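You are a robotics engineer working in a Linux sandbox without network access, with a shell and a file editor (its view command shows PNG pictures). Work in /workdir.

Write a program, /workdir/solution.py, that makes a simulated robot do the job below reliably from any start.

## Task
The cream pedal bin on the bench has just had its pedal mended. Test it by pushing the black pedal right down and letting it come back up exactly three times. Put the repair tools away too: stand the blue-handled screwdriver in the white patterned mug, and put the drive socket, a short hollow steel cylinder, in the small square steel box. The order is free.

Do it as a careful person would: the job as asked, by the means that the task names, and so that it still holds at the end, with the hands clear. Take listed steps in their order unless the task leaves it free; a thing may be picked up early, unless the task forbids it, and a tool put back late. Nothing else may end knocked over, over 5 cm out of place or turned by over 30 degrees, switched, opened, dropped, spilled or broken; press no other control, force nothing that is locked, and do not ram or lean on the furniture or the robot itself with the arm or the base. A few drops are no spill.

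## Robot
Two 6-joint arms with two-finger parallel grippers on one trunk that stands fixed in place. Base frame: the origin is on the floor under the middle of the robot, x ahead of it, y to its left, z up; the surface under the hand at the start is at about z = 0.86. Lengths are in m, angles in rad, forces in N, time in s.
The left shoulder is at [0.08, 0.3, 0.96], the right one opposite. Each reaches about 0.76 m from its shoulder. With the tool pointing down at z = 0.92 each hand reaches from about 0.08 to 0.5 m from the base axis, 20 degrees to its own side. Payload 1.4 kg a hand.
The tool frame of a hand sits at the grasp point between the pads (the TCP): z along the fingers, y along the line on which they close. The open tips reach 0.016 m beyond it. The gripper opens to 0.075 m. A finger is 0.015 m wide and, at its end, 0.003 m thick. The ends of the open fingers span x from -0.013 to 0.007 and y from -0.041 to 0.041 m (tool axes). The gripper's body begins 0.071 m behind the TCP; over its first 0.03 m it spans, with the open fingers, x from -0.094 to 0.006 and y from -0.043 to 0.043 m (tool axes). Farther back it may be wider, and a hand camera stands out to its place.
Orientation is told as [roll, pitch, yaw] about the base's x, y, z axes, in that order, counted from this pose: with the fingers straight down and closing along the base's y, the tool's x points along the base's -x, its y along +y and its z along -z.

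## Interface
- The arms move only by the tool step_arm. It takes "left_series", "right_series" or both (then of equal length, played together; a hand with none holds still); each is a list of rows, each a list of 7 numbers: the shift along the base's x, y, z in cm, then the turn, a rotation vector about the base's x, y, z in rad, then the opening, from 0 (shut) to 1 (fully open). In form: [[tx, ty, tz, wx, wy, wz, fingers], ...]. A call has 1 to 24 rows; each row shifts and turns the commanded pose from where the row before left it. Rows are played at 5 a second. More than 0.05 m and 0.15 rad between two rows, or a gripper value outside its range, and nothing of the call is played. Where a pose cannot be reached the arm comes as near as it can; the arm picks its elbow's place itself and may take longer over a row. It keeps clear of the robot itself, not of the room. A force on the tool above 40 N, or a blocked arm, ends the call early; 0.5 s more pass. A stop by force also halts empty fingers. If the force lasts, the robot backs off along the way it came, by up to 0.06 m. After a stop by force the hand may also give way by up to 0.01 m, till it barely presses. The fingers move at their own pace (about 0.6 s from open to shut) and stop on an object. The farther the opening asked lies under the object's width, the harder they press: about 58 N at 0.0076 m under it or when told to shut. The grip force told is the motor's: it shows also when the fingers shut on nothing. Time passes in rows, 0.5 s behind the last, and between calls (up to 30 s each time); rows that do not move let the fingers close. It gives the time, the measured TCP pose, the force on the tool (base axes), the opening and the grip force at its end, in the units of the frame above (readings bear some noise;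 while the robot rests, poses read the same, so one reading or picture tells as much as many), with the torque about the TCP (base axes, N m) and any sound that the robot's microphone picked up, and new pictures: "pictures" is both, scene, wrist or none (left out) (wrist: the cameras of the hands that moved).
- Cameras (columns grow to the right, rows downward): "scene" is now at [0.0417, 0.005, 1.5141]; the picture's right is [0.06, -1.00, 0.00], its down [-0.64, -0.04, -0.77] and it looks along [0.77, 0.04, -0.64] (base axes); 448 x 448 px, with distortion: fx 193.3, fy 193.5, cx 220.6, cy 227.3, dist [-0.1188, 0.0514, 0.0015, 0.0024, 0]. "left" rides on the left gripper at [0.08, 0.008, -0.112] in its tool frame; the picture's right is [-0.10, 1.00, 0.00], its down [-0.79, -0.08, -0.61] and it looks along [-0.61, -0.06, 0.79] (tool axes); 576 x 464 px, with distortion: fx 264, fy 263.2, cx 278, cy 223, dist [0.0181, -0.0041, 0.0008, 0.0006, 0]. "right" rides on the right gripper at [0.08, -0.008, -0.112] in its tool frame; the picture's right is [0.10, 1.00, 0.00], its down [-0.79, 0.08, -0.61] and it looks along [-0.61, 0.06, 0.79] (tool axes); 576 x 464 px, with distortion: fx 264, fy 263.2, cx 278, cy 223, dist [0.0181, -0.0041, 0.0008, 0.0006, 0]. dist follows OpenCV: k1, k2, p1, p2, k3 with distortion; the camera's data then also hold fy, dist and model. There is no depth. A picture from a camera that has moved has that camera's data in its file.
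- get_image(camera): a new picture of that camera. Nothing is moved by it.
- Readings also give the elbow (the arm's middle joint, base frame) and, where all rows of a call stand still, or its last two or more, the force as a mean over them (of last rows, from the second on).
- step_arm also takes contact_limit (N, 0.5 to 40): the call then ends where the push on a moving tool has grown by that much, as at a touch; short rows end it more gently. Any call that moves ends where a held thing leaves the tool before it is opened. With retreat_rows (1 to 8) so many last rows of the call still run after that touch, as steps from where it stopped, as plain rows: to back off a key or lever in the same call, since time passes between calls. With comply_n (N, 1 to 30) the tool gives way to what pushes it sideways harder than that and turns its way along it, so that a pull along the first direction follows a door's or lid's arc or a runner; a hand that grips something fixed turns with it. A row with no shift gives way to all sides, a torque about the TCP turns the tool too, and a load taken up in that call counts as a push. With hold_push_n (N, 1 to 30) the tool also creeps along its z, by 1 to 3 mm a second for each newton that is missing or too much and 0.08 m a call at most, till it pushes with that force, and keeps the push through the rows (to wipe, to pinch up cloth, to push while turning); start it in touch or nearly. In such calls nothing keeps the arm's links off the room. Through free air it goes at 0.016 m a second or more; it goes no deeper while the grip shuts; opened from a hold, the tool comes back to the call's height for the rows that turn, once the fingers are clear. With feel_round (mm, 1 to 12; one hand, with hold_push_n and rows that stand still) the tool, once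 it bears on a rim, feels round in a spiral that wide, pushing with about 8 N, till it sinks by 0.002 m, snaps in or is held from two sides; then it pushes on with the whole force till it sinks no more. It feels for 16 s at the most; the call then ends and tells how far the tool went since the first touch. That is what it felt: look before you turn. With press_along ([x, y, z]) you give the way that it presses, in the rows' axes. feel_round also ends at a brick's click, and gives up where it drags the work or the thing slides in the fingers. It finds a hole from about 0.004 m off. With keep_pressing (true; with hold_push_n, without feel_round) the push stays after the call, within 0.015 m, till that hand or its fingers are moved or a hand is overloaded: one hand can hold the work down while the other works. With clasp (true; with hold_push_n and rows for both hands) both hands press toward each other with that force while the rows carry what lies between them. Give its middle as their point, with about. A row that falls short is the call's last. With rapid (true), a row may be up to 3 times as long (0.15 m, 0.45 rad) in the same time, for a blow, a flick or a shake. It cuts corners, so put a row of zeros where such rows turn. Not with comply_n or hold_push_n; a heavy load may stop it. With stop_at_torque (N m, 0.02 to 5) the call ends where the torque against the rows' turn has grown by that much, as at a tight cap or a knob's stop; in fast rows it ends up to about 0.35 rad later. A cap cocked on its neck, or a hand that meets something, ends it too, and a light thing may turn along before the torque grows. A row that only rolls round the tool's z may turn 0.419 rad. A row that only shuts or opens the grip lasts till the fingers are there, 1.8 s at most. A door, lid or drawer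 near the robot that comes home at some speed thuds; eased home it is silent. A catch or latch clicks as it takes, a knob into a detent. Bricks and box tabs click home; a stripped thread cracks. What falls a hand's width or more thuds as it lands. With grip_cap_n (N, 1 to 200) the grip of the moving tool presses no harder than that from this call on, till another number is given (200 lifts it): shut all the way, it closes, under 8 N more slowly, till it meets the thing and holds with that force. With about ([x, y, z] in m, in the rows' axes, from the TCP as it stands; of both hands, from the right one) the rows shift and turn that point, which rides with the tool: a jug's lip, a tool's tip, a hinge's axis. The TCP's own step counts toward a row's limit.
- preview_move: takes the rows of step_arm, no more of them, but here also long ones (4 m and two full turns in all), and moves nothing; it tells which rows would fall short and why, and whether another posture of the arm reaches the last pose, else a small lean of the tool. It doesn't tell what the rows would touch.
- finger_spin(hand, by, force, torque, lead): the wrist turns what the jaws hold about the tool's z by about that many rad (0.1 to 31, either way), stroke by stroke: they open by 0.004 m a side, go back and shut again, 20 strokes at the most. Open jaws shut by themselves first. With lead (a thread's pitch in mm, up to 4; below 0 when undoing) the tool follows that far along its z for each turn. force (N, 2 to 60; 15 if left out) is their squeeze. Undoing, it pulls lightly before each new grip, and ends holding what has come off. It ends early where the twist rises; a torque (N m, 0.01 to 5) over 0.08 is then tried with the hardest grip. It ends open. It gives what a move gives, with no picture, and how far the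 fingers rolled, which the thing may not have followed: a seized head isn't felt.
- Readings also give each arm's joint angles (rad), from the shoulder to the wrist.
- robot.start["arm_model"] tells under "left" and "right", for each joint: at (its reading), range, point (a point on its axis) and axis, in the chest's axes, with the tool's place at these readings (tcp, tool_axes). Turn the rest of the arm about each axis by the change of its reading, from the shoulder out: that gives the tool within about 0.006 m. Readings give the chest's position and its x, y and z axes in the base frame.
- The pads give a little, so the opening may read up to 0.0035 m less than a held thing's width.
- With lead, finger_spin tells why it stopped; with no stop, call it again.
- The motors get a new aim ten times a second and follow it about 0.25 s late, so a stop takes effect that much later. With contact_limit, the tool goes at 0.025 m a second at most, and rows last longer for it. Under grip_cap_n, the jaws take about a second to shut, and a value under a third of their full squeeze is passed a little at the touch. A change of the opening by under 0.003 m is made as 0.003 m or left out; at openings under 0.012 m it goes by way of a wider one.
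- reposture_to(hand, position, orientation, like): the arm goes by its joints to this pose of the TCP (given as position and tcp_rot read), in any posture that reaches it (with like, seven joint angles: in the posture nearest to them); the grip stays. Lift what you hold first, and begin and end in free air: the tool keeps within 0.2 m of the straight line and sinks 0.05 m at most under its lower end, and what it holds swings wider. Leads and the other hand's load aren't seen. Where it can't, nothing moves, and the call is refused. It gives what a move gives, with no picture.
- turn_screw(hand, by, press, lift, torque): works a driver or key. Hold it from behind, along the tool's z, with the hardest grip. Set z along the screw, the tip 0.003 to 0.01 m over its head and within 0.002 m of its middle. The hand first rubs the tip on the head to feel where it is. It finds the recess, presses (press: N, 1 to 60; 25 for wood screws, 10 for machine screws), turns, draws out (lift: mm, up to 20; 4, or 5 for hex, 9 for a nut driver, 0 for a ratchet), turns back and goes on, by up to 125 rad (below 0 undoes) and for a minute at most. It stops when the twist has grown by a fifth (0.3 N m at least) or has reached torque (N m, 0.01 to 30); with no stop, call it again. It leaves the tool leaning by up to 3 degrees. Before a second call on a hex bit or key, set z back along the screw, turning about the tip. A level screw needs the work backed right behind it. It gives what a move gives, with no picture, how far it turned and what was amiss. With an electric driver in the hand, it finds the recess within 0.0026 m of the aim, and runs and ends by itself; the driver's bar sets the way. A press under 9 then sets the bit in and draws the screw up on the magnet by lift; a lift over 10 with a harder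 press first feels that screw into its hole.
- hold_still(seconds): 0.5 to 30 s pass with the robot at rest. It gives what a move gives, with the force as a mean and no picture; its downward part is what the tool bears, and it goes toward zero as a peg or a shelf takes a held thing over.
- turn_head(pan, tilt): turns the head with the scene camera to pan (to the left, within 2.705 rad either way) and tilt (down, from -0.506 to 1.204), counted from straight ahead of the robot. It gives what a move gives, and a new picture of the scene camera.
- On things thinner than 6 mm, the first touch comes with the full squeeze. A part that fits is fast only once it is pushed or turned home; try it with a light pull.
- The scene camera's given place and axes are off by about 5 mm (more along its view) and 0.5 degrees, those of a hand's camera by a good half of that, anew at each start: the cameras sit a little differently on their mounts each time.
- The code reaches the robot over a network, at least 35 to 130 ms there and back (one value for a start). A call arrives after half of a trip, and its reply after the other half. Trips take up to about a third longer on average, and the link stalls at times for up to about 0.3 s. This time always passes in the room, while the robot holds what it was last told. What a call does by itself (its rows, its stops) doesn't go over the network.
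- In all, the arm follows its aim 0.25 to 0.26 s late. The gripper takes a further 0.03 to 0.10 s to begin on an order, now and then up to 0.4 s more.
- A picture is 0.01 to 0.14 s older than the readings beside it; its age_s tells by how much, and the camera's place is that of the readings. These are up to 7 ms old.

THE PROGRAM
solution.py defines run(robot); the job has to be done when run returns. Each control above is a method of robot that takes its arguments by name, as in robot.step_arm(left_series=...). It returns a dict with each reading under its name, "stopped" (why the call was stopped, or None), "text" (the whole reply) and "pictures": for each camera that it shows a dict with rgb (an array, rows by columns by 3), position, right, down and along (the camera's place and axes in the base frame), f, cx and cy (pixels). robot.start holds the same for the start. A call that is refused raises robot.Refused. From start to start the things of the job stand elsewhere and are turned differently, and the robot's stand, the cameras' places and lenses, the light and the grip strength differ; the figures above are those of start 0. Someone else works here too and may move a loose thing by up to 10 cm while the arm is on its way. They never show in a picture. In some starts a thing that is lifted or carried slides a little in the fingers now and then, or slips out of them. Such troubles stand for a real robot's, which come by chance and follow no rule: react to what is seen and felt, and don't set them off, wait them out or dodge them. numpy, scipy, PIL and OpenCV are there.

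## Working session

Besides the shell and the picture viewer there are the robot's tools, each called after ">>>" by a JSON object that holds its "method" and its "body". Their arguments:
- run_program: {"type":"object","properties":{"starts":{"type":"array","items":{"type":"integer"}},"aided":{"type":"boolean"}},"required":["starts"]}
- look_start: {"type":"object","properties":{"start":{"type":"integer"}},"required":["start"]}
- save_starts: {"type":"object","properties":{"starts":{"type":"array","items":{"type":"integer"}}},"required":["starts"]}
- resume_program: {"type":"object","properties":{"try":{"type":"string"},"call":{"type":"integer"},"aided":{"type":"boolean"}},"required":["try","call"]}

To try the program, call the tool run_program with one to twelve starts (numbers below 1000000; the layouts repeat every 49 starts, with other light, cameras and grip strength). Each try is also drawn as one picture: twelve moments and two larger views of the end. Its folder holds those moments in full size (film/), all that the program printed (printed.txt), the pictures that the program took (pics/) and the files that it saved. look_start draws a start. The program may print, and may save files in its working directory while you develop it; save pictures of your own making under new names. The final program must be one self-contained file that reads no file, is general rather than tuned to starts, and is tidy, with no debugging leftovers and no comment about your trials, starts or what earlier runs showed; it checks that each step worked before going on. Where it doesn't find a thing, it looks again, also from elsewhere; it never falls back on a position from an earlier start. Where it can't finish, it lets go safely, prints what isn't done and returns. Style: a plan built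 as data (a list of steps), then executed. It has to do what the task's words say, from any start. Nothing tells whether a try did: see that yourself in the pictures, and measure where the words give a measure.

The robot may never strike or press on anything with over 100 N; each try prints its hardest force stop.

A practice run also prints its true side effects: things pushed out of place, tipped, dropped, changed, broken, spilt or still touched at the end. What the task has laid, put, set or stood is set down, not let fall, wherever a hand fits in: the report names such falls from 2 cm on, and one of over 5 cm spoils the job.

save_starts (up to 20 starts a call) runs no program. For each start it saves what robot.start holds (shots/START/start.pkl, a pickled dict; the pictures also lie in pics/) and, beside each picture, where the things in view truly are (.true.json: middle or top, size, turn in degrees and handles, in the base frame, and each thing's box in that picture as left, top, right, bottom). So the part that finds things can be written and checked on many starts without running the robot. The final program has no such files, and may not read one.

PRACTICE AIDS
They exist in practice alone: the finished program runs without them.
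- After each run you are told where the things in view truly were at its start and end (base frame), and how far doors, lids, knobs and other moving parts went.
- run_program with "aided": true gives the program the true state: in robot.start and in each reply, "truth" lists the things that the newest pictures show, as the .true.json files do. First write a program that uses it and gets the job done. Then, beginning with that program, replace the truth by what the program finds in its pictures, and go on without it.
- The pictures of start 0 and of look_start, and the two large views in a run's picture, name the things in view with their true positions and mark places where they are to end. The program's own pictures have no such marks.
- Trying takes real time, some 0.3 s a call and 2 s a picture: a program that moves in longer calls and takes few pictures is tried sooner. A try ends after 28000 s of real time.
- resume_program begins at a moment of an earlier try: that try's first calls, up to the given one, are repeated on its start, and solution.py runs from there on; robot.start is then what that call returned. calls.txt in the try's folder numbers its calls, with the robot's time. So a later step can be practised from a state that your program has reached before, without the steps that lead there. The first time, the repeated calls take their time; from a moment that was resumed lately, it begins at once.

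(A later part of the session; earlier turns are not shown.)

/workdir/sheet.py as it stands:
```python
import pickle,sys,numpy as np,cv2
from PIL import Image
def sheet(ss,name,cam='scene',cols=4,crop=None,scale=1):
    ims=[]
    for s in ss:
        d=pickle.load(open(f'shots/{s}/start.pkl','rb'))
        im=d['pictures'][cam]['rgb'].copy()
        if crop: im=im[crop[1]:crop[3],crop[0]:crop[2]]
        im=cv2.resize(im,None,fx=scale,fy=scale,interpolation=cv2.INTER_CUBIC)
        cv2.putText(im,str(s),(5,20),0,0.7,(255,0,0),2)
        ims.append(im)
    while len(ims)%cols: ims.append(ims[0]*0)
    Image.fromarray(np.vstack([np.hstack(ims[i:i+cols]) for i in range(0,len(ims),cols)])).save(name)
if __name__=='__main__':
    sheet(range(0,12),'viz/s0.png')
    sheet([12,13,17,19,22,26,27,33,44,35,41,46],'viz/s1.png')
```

View /workdir/viz/s0.png

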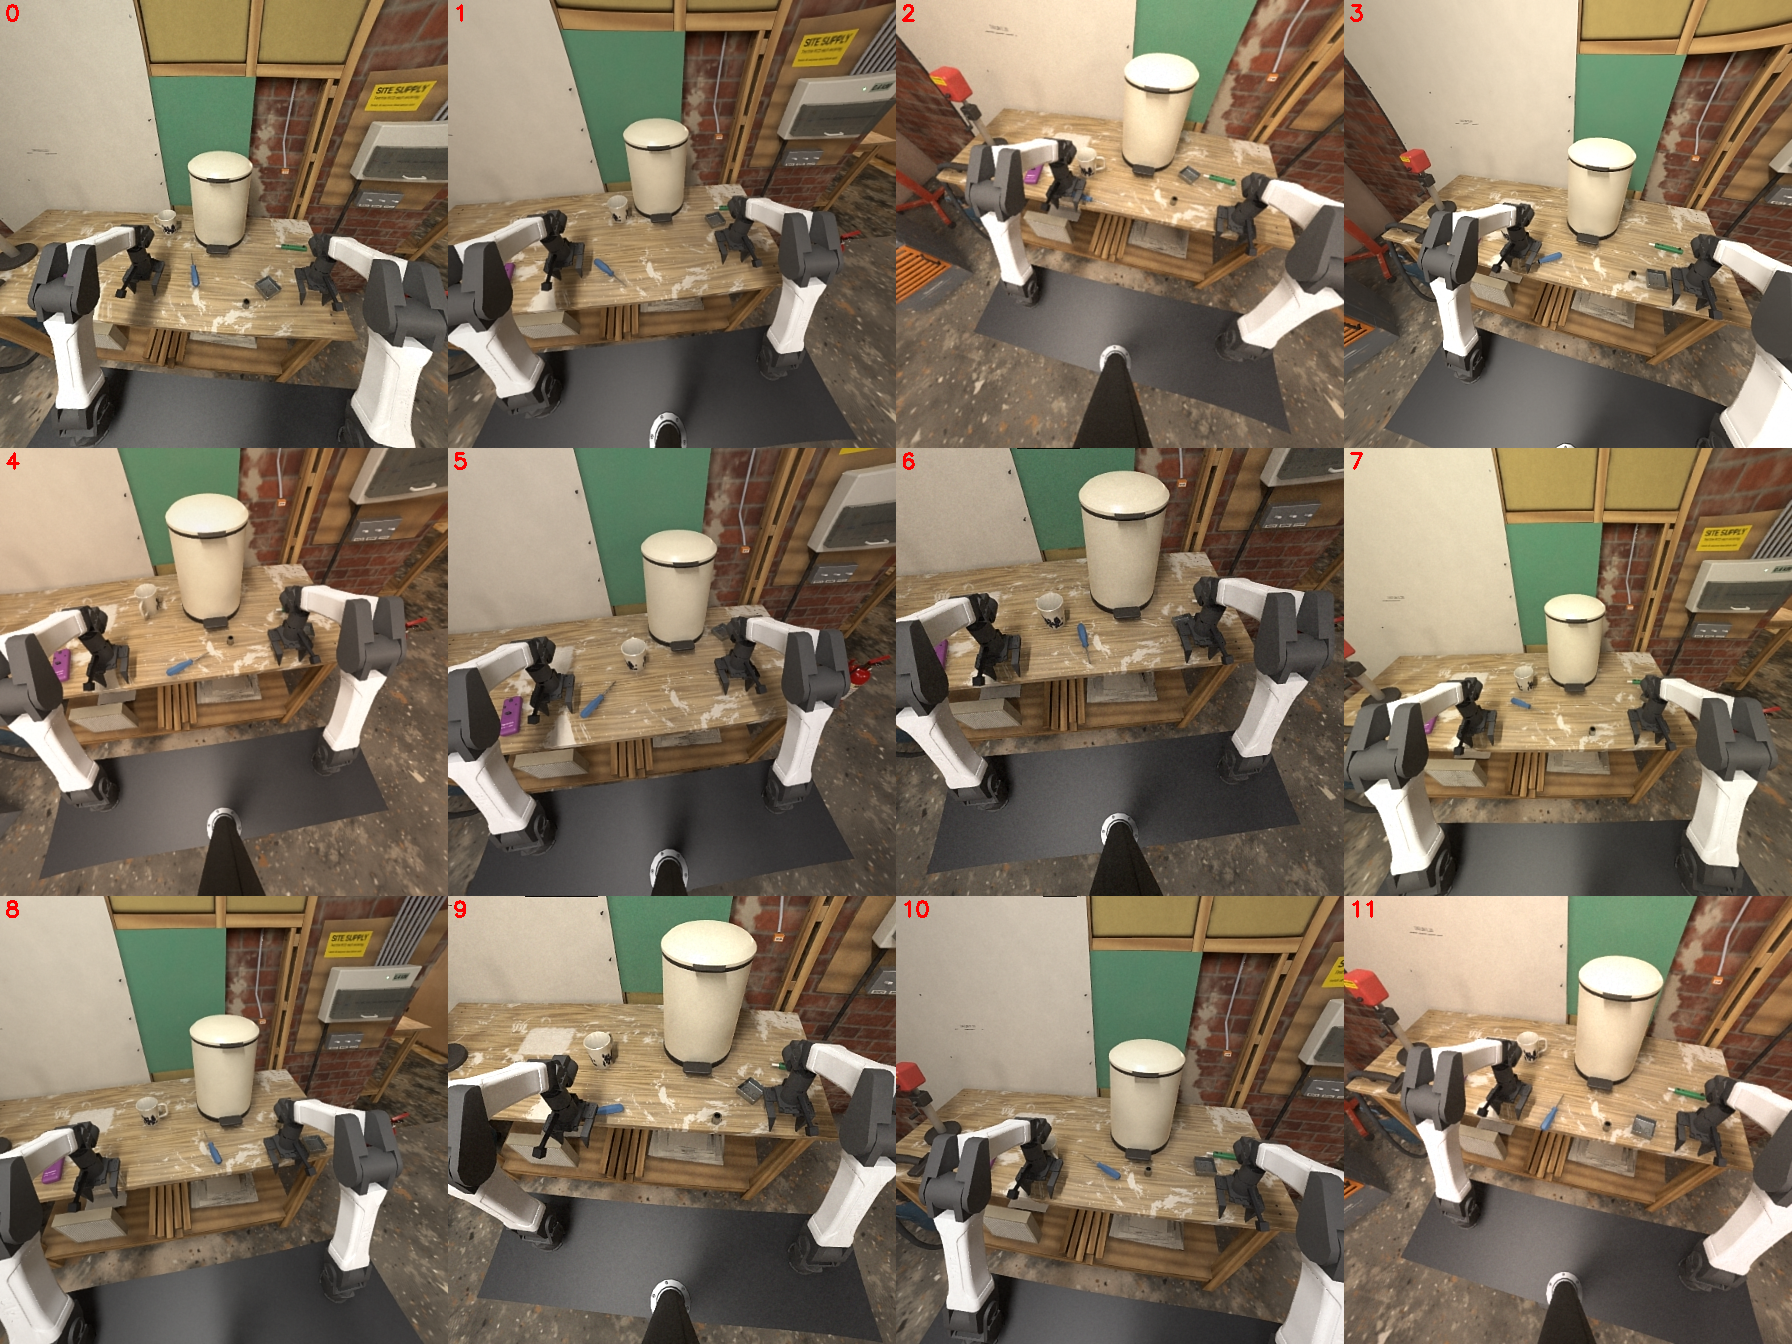

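View /workdir/viz/s1.png

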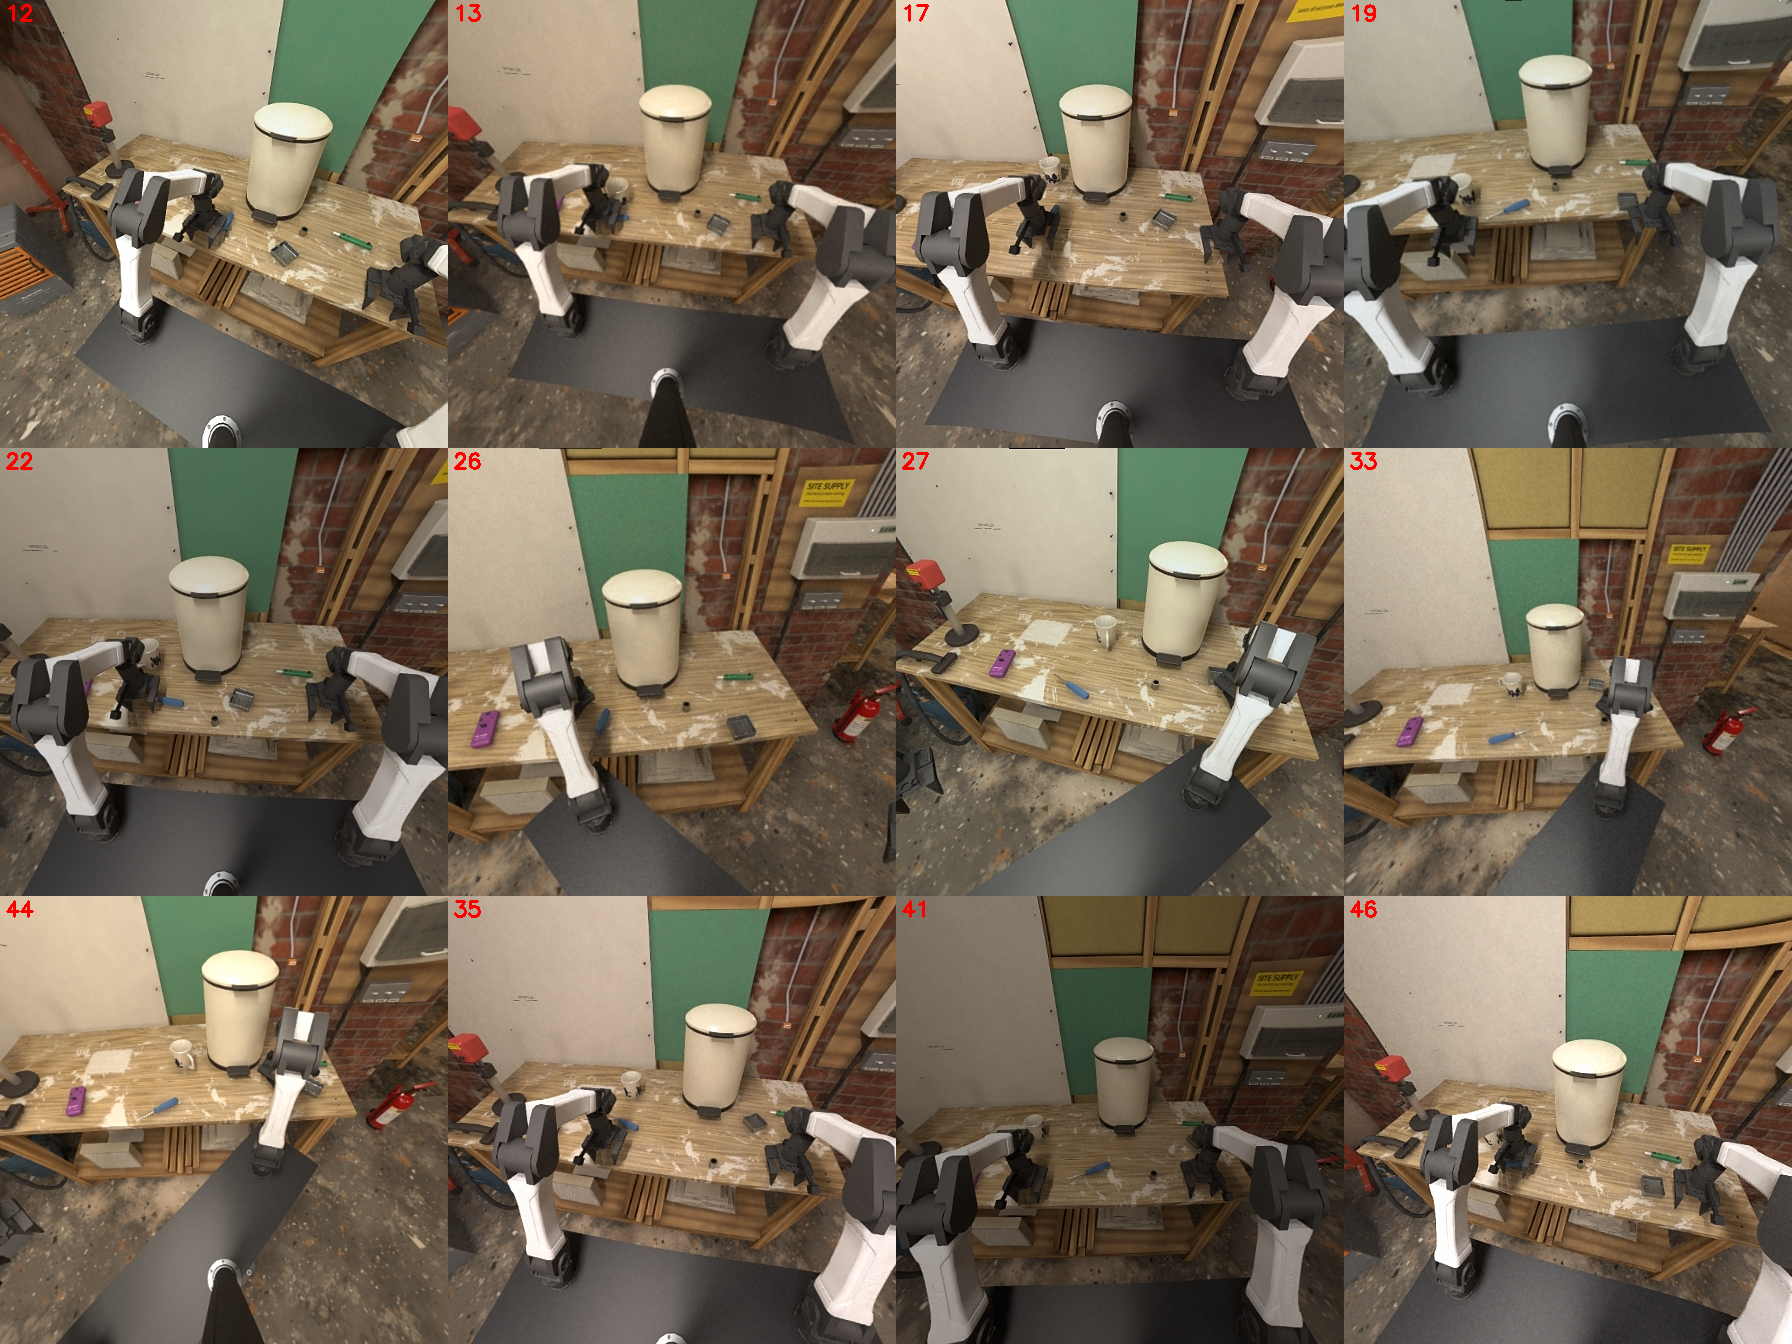

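```bash
cd /workdir; cat > dump2.py <<'E'
import json,pickle,glob,numpy as np
seen=set()
for s in range(49):
    d=pickle.load(open(f'shots/{s}/start.pkl','rb'))
    p=d['pictures']['scene']
    print(s,d['left_position'],np.round(d['left_tcp_rot'],2),d['right_position'],np.round(d['right_tcp_rot'],2),d['head pan, tilt'],np.round(p['position'],3),p['f'],p['model'],np.round(p['dist'],2),d['pictures']['left']['f'],d['pictures']['left']['model'],d['pictures']['left']['rgb'].shape, p['rgb'].shape)
    for c in ['scene','left','right']:
        for t in json.load(open(f'shots/{s}/pics/000_{c}.true.json'))['things']:
            k=(t['name'],str(t.get('size')))
            if k not in seen:
                seen.add(k); print('    ',t)
E
python3 dump2.py | cut -c1-330
```

```text
0 [0.3977, 0.3004, 0.8863] [-0. -0. -0.] [0.3988, -0.3032, 0.8851] [-0.01 -0.01  0.  ] [0.056, 0.696] [0.042 0.005 1.514] 193.3 radial [-0.12  0.05  0.    0.    0.  ] 264.0 radial (464, 576, 3) (448, 448, 3)
     {'name': 'pedal', 'centre': [0.618, 0.05, 0.899], 'handles': [[0.615, 0.05, 0.904]], 'moves': 'turns', 'axis': [0.0, -1.0, 0.0], 'pivot': [0.863, 0.05, 0.896], 'now': -0.0, 'shut_open': [0.0, 6.0], 'box': [206, 244, 229, 255]}
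     {'name': '70 mm blue screwdriver', 'centre': [0.529, 0.141, 0.873], 'size': [0.17, 0.029, 0.025], 'yaw': 16.0, 'tilt': 0, 'foot_top_z': [0.86, 0.885], 'box': [190, 253, 200, 287]}
     {'name': 'site mug', 'top': [0.757, 0.302, 0.866], 'size': [0.044, 0.044], 'yaw': 80.0}
     {'name': '19 mm drive socket', 'centre': [0.387, -0.068, 0.875], 'size': [0.027, 0.027, 0.03], 'yaw': 139.0, 'tilt': 0, 'foot_top_z': [0.86, 0.89], 'box': [242, 298, 251, 310]}
     {'name': 'steel back box', 'top': [0.458, -0.152, 0.863], 'size': [0.062, 0.062], 'yaw': 125.0}
     {'name': 'steel back box', 'centre': [0.458, -0.152, 0.872], 'size': [0.072, 0.072, 0.025], 'yaw': 125.0, 'tilt': 0, 'foot_top_z': [0.86, 0.885], 'box': [254, 275, 282, 301]}
     {'name': 'voltage pen', 'centre': [0.679, -0.288, 0.87], 'size': [0.145, 0.022, 0.02], 'yaw': 85.0, 'tilt': 0, 'foot_top_z': [0.86, 0.88], 'box': [275, 244, 307, 252]}
     {'name': 'patterned mug', 'centre': [0.76, 0.32, 0.913], 'size': [0.125, 0.086, 0.105], 'yaw': 80.0, 'tilt': 0, 'foot_top_z': [0.86, 0.965], 'handles': [[0.77, 0.375, 0.92]], 'box': [153, 210, 177, 236]}
1 [0.3932, 0.3026, 0.8904] [ 0.01  0.02 -0.  ] [0.3977, -0.3008, 0.8855] [ 0.01 -0.    0.  ] [-0.115, 0.833] [ 0.035 -0.009  1.503] 194.0 radial [-0.12  0.05  0.    0.    0.  ] 264.0 radial (464, 576, 3) (448, 448, 3)
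     {'name': 'stud finder', 'centre': [0.41, 0.57, 0.874], 'size': [0.06, 0.14, 0.028], 'yaw': -80.0, 'tilt': 0, 'foot_top_z': [0.86, 0.888], 'box': [56, 263, 67, 282]}
2 [0.3974, 0.2996, 0.8847] [ 0.   -0.   -0.01] [0.3958, -0.3028, 0.8842] [-0.  0. -0.] [0.227, 1.052] [0.02  0.015 1.486] 194.4 radial [-0.12  0.05  0.    0.    0.  ] 264.0 radial (464, 576, 3) (448, 448, 3)
     {'name': 'stud finder switch', 'centre': [0.558, 0.52, 0.893], 'handles': [[0.557, 0.519, 0.897]], 'moves': 'turns', 'axis': [-0.17, 0.98, 0.0], 'pivot': [0.56, 0.52, 0.888], 'now': -0.0, 'shut_open': [0.0, 40.0]}
3 [0.3939, 0.2983, 0.8899] [-0.    0.01 -0.01] [0.3989, -0.3029, 0.8854] [-0.01 -0.01  0.  ] [0.253, 0.771] [0.036 0.021 1.508] 193.4 radial [-0.12  0.05  0.    0.    0.  ] 264.0 radial (464, 576, 3) (448, 448, 3)
     {'name': 'pedal bin', 'centre': [0.75, 0.071, 1.032], 'size': [0.25, 0.25, 0.345], 'yaw': -90.0, 'tilt': 0, 'foot_top_z': [0.86, 1.205], 'box': [223, 156, 291, 241]}
4 [0.3991, 0.2973, 0.8868] [-0.   -0.01 -0.01] [0.3983, -0.3009, 0.8856] [ 0.   -0.01  0.  ] [-0.152, 1.047] [ 0.022 -0.01   1.486] 210.9 radial [-0.12  0.05  0.    0.    0.  ] 264.0 radial (464, 576, 3) (448, 448, 3)
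     {'name': 'voltage pen switch', 'centre': [0.656, -0.459, 0.884], 'handles': [[0.656, -0.461, 0.888]], 'moves': 'turns', 'axis': [-1.0, 0.09, 0.0], 'pivot': [0.657, -0.458, 0.88], 'now': -0.0, 'shut_open': [0.0, 40.0]}
5 [0.3971, 0.2996, 0.8869] [-0. -0. -0.] [0.3986, -0.2997, 0.8855] [-0.01 -0.01  0.01] [-0.147, 0.915] [ 0.03  -0.011  1.496] 214.6 radial [-0.12  0.05  0.    0.    0.  ] 264.0 radial (464, 576, 3) (448, 448, 3)
6 [0.3975, 0.303, 0.8858] [ 0. -0.  0.] [0.3969, -0.3028, 0.8848] [-0.01  0.    0.  ] [-0.103, 1.045] [ 0.022 -0.007  1.487] 232.1 radial [-0.12  0.05  0.    0.    0.  ] 264.0 radial (464, 576, 3) (448, 448, 3)
7 [0.3968, 0.3007, 0.8865] [-0.01  0.   -0.  ] [0.3981, -0.2989, 0.8856] [-0.   -0.01  0.01] [-0.019, 0.707] [ 0.041 -0.002  1.513] 192.9 radial [-0.12  0.05  0.    0.    0.  ] 264.0 radial (464, 576, 3) (448, 448, 3)
8 [0.3976, 0.303, 0.8857] [ 0.01 -0.    0.  ] [0.3968, -0.3032, 0.8843] [-0.01  0.    0.  ] [-0.182, 0.778] [ 0.037 -0.015  1.507] 217.8 radial [-0.12  0.05  0.    0.    0.  ] 264.0 radial (464, 576, 3) (448, 448, 3)
9 [0.3062, 0.2985, 0.8864] [-0.   -0.   -0.01] [0.399, -0.2988, 0.8854] [-0.   -0.01  0.01] [0.084, 1.021] [0.026 0.006 1.484] 248.6 radial [-0.12  0.05  0.    0.    0.  ] 264.0 radial (464, 576, 3) (448, 448, 3)
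10 [0.3981, 0.3032, 0.8864] [ 0.01 -0.   -0.  ] [0.3978, -0.3031, 0.8854] [-0.01 -0.    0.  ] [0.129, 0.696] [0.041 0.011 1.514] 226.5 radial [-0.12  0.05  0.    0.    0.  ] 264.0 radial (464, 576, 3) (448, 448, 3)
11 [0.3972, 0.301, 0.8855] [-0. -0.  0.] [0.397, -0.3027, 0.8849] [-0.01 -0.    0.  ] [0.222, 0.997] [0.024 0.016 1.49 ] 219.1 radial [-0.12  0.05  0.    0.    0.  ] 264.0 radial (464, 576, 3) (448, 448, 3)
12 [0.3964, 0.2992, 0.8864] [ 0.    0.   -0.01] [0.3993, -0.2973, 0.8857] [ 0.01 -0.01  0.01] [0.445, 0.86] [0.026 0.034 1.5  ] 215.0 radial [-0.12  0.05  0.    0.    0.  ] 264.0 radial (464, 576, 3) (448, 448, 3)
13 [0.3978, 0.3007, 0.8866] [-0.01 -0.    0.  ] [0.3978, -0.3026, 0.8853] [-0. -0.  0.] [0.119, 0.976] [0.027 0.009 1.492] 193.9 radial [-0.12  0.05  0.    0.    0.  ] 264.0 radial (464, 576, 3) (448, 448, 3)
14 [0.3943, 0.2994, 0.8933] [ 0.01  0.01 -0.01] [0.3995, -0.3026, 0.8854] [-0.   -0.01  0.  ] [-0.326, 0.899] [ 0.028 -0.025  1.497] 204.6 radial [-0.12  0.05  0.    0.    0.  ] 264.0 radial (464, 576, 3) (448, 448, 3)
15 [0.3964, 0.3032, 0.8853] [0. 0. 0.] [0.3971, -0.3029, 0.8844] [-0.01  0.    0.  ] [0.016, 0.841] [3.500e-02 1.000e-03 1.502e+00] 237.0 radial [-0.12  0.05  0.    0.    0.  ] 264.0 radial (464, 576, 3) (448, 448, 3)
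16 [0.3987, 0.2974, 0.8859] [-0.01 -0.01 -0.01] [0.3981, -0.3011, 0.8843] [-0.01 -0.    0.01] [-0.021, 0.696] [ 0.042 -0.002  1.514] 221.9 radial [-0.12  0.05  0.    0.    0.  ] 264.0 radial (464, 576, 3) (448, 448, 3)
17 [0.3959, 0.3028, 0.8869] [ 0.01  0.   -0.  ] [0.3974, -0.3006, 0.885] [ 0.01 -0.    0.  ] [0.096, 0.904] [0.031 0.007 1.497] 211.0 radial [-0.12  0.05  0.    0.    0.  ] 264.0 radial (464, 576, 3) (448, 448, 3)
18 [0.3966, 0.2994, 0.8863] [-0.01  0.   -0.  ] [0.3984, -0.3031, 0.8851] [-0.01 -0.   -0.  ] [-0.019, 0.96] [ 2.800e-02 -1.000e-03  1.493e+00] 194.2 radial [-0.12  0.05  0.    0.    0.  ] 264.0 radial (464, 576, 3) (448, 448, 3)
19 [0.3968, 0.3001, 0.8851] [ 0.    0.   -0.01] [0.398, -0.3033, 0.8849] [-0.01 -0.01 -0.  ] [-0.075, 0.944] [ 0.029 -0.006  1.494] 224.2 radial [-0.12  0.05  0.    0.    0.  ] 264.0 radial (464, 576, 3) (448, 448, 3)
20 [0.3975, 0.3028, 0.8865] [ 0.01 -0.   -0.  ] [0.3966, -0.2996, 0.8851] [-0.01  0.    0.01] [-0.033, 0.808] [ 0.037 -0.003  1.505] 213.7 radial [-0.12  0.05  0.    0.    0.  ] 264.0 radial (464, 576, 3) (448, 448, 3)
21 [0.3989, 0.2968, 0.8862] [-0.01 -0.01 -0.01] [0.3967, -0.3023, 0.8851] [-0. -0.  0.] [0.061, 0.932] [0.03  0.005 1.495] 254.1 radial [-0.12  0.05  0.    0.    0.  ] 264.0 radial (464, 576, 3) (448, 448, 3)
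22 [0.3956, 0.3023, 0.8884] [0. 0. 0.] [0.3971, -0.3021, 0.8851] [-0. -0.  0.] [0.065, 0.86] [0.034 0.005 1.5  ] 215.2 radial [-0.12  0.05  0.    0.    0.  ] 264.0 radial (464, 576, 3) (448, 448, 3)
23 [0.397, 0.3007, 0.8841] [-0.01  0.    0.  ] [0.3033, -0.3002, 0.8841] [-0.01  0.01  0.01] [-0.073, 0.908] [ 0.031 -0.006  1.496] 227.9 radial [-0.12  0.05  0.    0.    0.  ] 264.0 radial (464, 576, 3) (448, 448, 3)
24 [0.3975, 0.3031, 0.8854] [ 0.01 -0.    0.  ] [0.3959, -0.3011, 0.8848] [0. 0. 0.] [0.091, 0.761] [0.039 0.008 1.508] 216.9 radial [-0.12  0.05  0.    0.    0.  ] 264.0 radial (464, 576, 3) (448, 448, 3)
25 [0.3029, 0.298, 0.8897] [-0.    0.01 -0.01] [0.3982, -0.2972, 0.8854] [ 0.01 -0.    0.01] [0.187, 0.979] [0.026 0.014 1.491] 228.0 radial [-0.12  0.05  0.    0.    0.  ] 264.0 radial (464, 576, 3) (448, 448, 3)
26 [0.1907, 0.6272, 0.8906] [ 0.02 -0.01  0.  ] [0.397, -0.3002, 0.8843] [0.01 0.   0.  ] [0.665, 0.737] [0.022 0.053 1.511] 244.0 radial [-0.12  0.05  0.    0.    0.  ] 264.0 radial (464, 576, 3) (448, 448, 3)
27 [0.3968, 0.3027, 0.8859] [ 0.01  0.   -0.  ] [0.1898, -0.6261, 0.89] [-0.01 -0.01 -0.  ] [-0.546, 0.833] [ 0.024 -0.042  1.503] 236.2 radial [-0.12  0.05  0.    0.    0.  ] 264.0 radial (464, 576, 3) (448, 448, 3)
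28 [0.3085, 0.3004, 0.8858] [-0.   -0.01  0.  ] [0.3976, -0.2998, 0.8849] [-0.01 -0.    0.01] [-0.065, 0.897] [ 0.032 -0.005  1.498] 214.6 radial [-0.12  0.05  0.    0.    0.  ] 264.0 radial (464, 576, 3) (448, 448, 3)
29 [0.3072, 0.3013, 0.8861] [ 0.   -0.01 -0.  ] [0.3976, -0.3025, 0.8853] [-0. -0.  0.] [0.195, 0.874] [0.032 0.015 1.499] 193.9 radial [-0.12  0.05  0.    0.    0.  ] 264.0 radial (464, 576, 3) (448, 448, 3)
30 [0.397, 0.3008, 0.8864] [ 0.01  0.   -0.01] [0.3984, -0.2976, 0.8852] [ 0.   -0.01  0.01] [0.225, 0.724] [0.038 0.019 1.512] 228.7 radial [-0.12  0.05  0.    0.    0.  ] 264.0 radial (464, 576, 3) (448, 448, 3)
31 [0.3969, 0.3008, 0.8865] [ 0.  0. -0.] [0.398, -0.2997, 0.8854] [-0.01 -0.    0.01] [-0.113, 1.03] [ 0.023 -0.008  1.488] 194.0 radial [-0.12  0.05  0.    0.    0.  ] 264.0 radial (464, 576, 3) (448, 448, 3)
32 [0.3055, 0.3027, 0.8857] [0.01 0.   0.  ] [0.3992, -0.2974, 0.8854] [ 0.01 -0.01  0.01] [0.182, 0.78] [0.037 0.015 1.507] 213.1 radial [-0.12  0.05  0.    0.    0.  ] 264.0 radial (464, 576, 3) (448, 448, 3)
33 [0.3977, 0.303, 0.8863] [ 0.01 -0.    0.  ] [0.1875, -0.6229, 0.8862] [-0.  0.  0.] [-0.852, 0.658] [ 0.013 -0.067  1.518] 194.1 radial [-0.12  0.05  0.    0.    0.  ] 264.0 radial (464, 576, 3) (448, 448, 3)
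34 [0.3979, 0.3006, 0.8862] [-0. -0. -0.] [0.3974, -0.3, 0.8852] [-0.01 -0.    0.01] [0.021, 0.892] [0.032 0.002 1.498] 221.1 radial [-0.12  0.05  0.    0.    0.  ] 264.0 radial (464, 576, 3) (448, 448, 3)
35 [0.3975, 0.2977, 0.8866] [-0.01 -0.   -0.01] [0.3986, -0.2999, 0.8857] [-0.   -0.01  0.01] [0.147, 0.826] [0.035 0.012 1.503] 216.2 radial [-0.12  0.05  0.    0.    0.  ] 264.0 radial (464, 576, 3) (448, 448, 3)
36 [0.401, 0.3032, 0.8876] [ 0.   -0.02  0.  ] [0.3999, -0.2999, 0.8863] [-0.01 -0.01  0.01] [-0.056, 0.922] [ 0.03  -0.004  1.496] 246.9 radial [-0.12  0.05  0.    0.    0.  ] 264.0 radial (464, 576, 3) (448, 448, 3)
37 [0.3974, 0.3004, 0.8858] [ 0. -0. -0.] [0.3951, -0.2998, 0.8853] [-0.01  0.01  0.01] [-0.171, 0.878] [ 0.032 -0.014  1.499] 250.9 radial [-0.12  0.05  0.    0.    0.  ] 264.0 radial (464, 576, 3) (448, 448, 3)
38 [0.3983, 0.297, 0.886] [-0.01 -0.   -0.01] [0.3973, -0.3028, 0.8852] [-0. -0.  0.] [0.054, 0.951] [0.029 0.004 1.493] 236.4 radial [-0.12  0.05  0.    0.    0.  ] 264.0 radial (464, 576, 3) (448, 448, 3)
39 [0.3984, 0.3006, 0.886] [ 0.   -0.01 -0.  ] [0.3979, -0.2991, 0.8846] [-0.   -0.    0.01] [-0.026, 0.813] [ 0.036 -0.002  1.504] 210.3 radial [-0.12  0.05  0.    0.    0.  ] 264.0 radial (464, 576, 3) (448, 448, 3)
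40 [0.3965, 0.3007, 0.8859] [-0.01  0.    0.  ] [0.3981, -0.3032, 0.8853] [-0.01 -0.01  0.  ] [-0.096, 0.82] [ 0.036 -0.008  1.504] 210.7 radial [-0.12  0.05  0.    0.    0.  ] 264.0 radial (464, 576, 3) (448, 448, 3)
41 [0.398, 0.3028, 0.8864] [ 0.01 -0.   -0.  ] [0.3995, -0.2997, 0.8854] [-0.01 -0.01  0.01] [-0.026, 0.7] [ 0.042 -0.002  1.514] 201.6 radial [-0.12  0.05  0.    0.    0.  ] 264.0 radial (464, 576, 3) (448, 448, 3)
42 [0.3976, 0.2995, 0.8865] [ 0.01 -0.   -0.01] [0.3986, -0.301, 0.8853] [ 0.01 -0.01  0.  ] [-0.089, 0.709] [ 0.042 -0.008  1.512] 192.8 radial [-0.12  0.05  0.    0.    0.  ] 264.0 radial (464, 576, 3) (448, 448, 3)
43 [0.3975, 0.3008, 0.8857] [ 0.01 -0.   -0.01] [0.3976, -0.302, 0.8848] [-0. -0.  0.] [0.037, 0.817] [0.036 0.003 1.504] 249.0 radial [-0.12  0.05  0.    0.    0.  ] 264.0 radial (464, 576, 3) (448, 448, 3)
44 [0.3964, 0.2998, 0.8915] [-0.01  0.   -0.01] [0.192, -0.6277, 0.8907] [-0.02 -0.02  0.  ] [-0.845, 1.019] [ 1.000e-03 -5.300e-02  1.488e+00] 205.1 radial [-0.12  0.05  0.    0.    0.  ] 264.0 radial (464, 576, 3) (448, 448, 3)
     {'name': 'pedal bin lid', 'centre': [0.469, -0.661, 1.223], 'handles': [[0.373, -0.565, 1.211]], 'moves': 'turns', 'axis': [0.71, 0.71, 0.0], 'pivot': [0.558, -0.75, 1.209], 'now': -0.0, 'shut_open': [0.0, 94.0], 'box': [202, 54, 279, 94]}
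45 [0.3981, 0.2973, 0.8861] [-0.01 -0.   -0.01] [0.3977, -0.3028, 0.8852] [-0.01 -0.    0.  ] [-0.01, 0.773] [ 3.800e-02 -1.000e-03  1.508e+00] 210.9 radial [-0.12  0.05  0.    0.    0.  ] 264.0 radial (464, 576, 3) (448, 448, 3)
46 [0.398, 0.2988, 0.8881] [-0.   -0.01 -0.01] [0.3982, -0.3027, 0.8849] [-0.01 -0.    0.  ] [0.234, 0.75] [0.037 0.02  1.51 ] 202.9 radial [-0.12  0.05  0.    0.    0.  ] 264.0 radial (464, 576, 3) (448, 448, 3)
47 [0.3979, 0.2994, 0.8865] [ 0.01 -0.   -0.01] [0.3978, -0.2973, 0.8853] [ 0.01 -0.    0.01] [0.183, 0.775] [0.037 0.015 1.508] 252.7 radial [-0.12  0.05  0.    0.    0.  ] 264.0 radial (464, 576, 3) (448, 448, 3)
48 [0.3983, 0.2996, 0.8863] [ 0.   -0.   -0.01] [0.3987, -0.3033, 0.8851] [-0.01 -0.01 -0.  ] [-0.077, 0.84] [ 0.035 -0.006  1.502] 249.4 radial [-0.12  0.05  0.    0.    0.  ] 264.0 radial (464, 576, 3) (448, 448, 3)
```

>>> {"method": "look_start", "body": {"start": 44}}

```text
t: 0.0
left_position: [0.3964, 0.2998, 0.8915]
left_tcp_rot: [-0.009, 0.0, -0.006]
left_force: [0.3, 0.1, -1.3]
left_ft_torque: [0.0, -0.02, -0.02]
left_opening: 0.0749
left_finger_force: 0.1
left_joint angles: [-0.003, 0.459, 0.0, 1.613, 1.07, 1.562, -0.007]
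left_elbow: [0.197, 0.2999, 1.197]
right_position: [0.192, -0.6277, 0.8907]
right_tcp_rot: [-0.019, -0.016, 0.0]
right_force: [0.1, -0.5, -0.1]
right_ft_torque: [0.02, 0.02, 0.0]
right_opening: 0.0749
right_finger_force: 0.0
right_joint angles: [-1.08, 0.403, 0.0, 1.693, 1.019, 1.566, -1.08]
right_elbow: [0.1181, -0.4089, 1.203]
chest position: [0.0, -0.0002, 0.96]
chest axes: [[1.0, 0.0, 0.0], [0.0, 1.0, 0.0], [0.0, 0.0, 1.0]]
head pan, tilt: [-0.845, 1.019]
pictures: runs/004_start44/pics/000_scene.png, runs/004_start44/pics/000_right.png, runs/004_start44/pics/000_left.png
```

```bash
cd /workdir; python3 - <<'E'
from sheet import *
sheet([0,3,6,9,10,13,22,31,32,34,28,48],'viz/w0.png',cam='left',cols=4,scale=0.8)
sheet([0,1,6,8,23,27,33,44,38,48,14,5],'viz/w1.png',cam='right',cols=4,scale=0.8)
E
```

```text
(no output)
```

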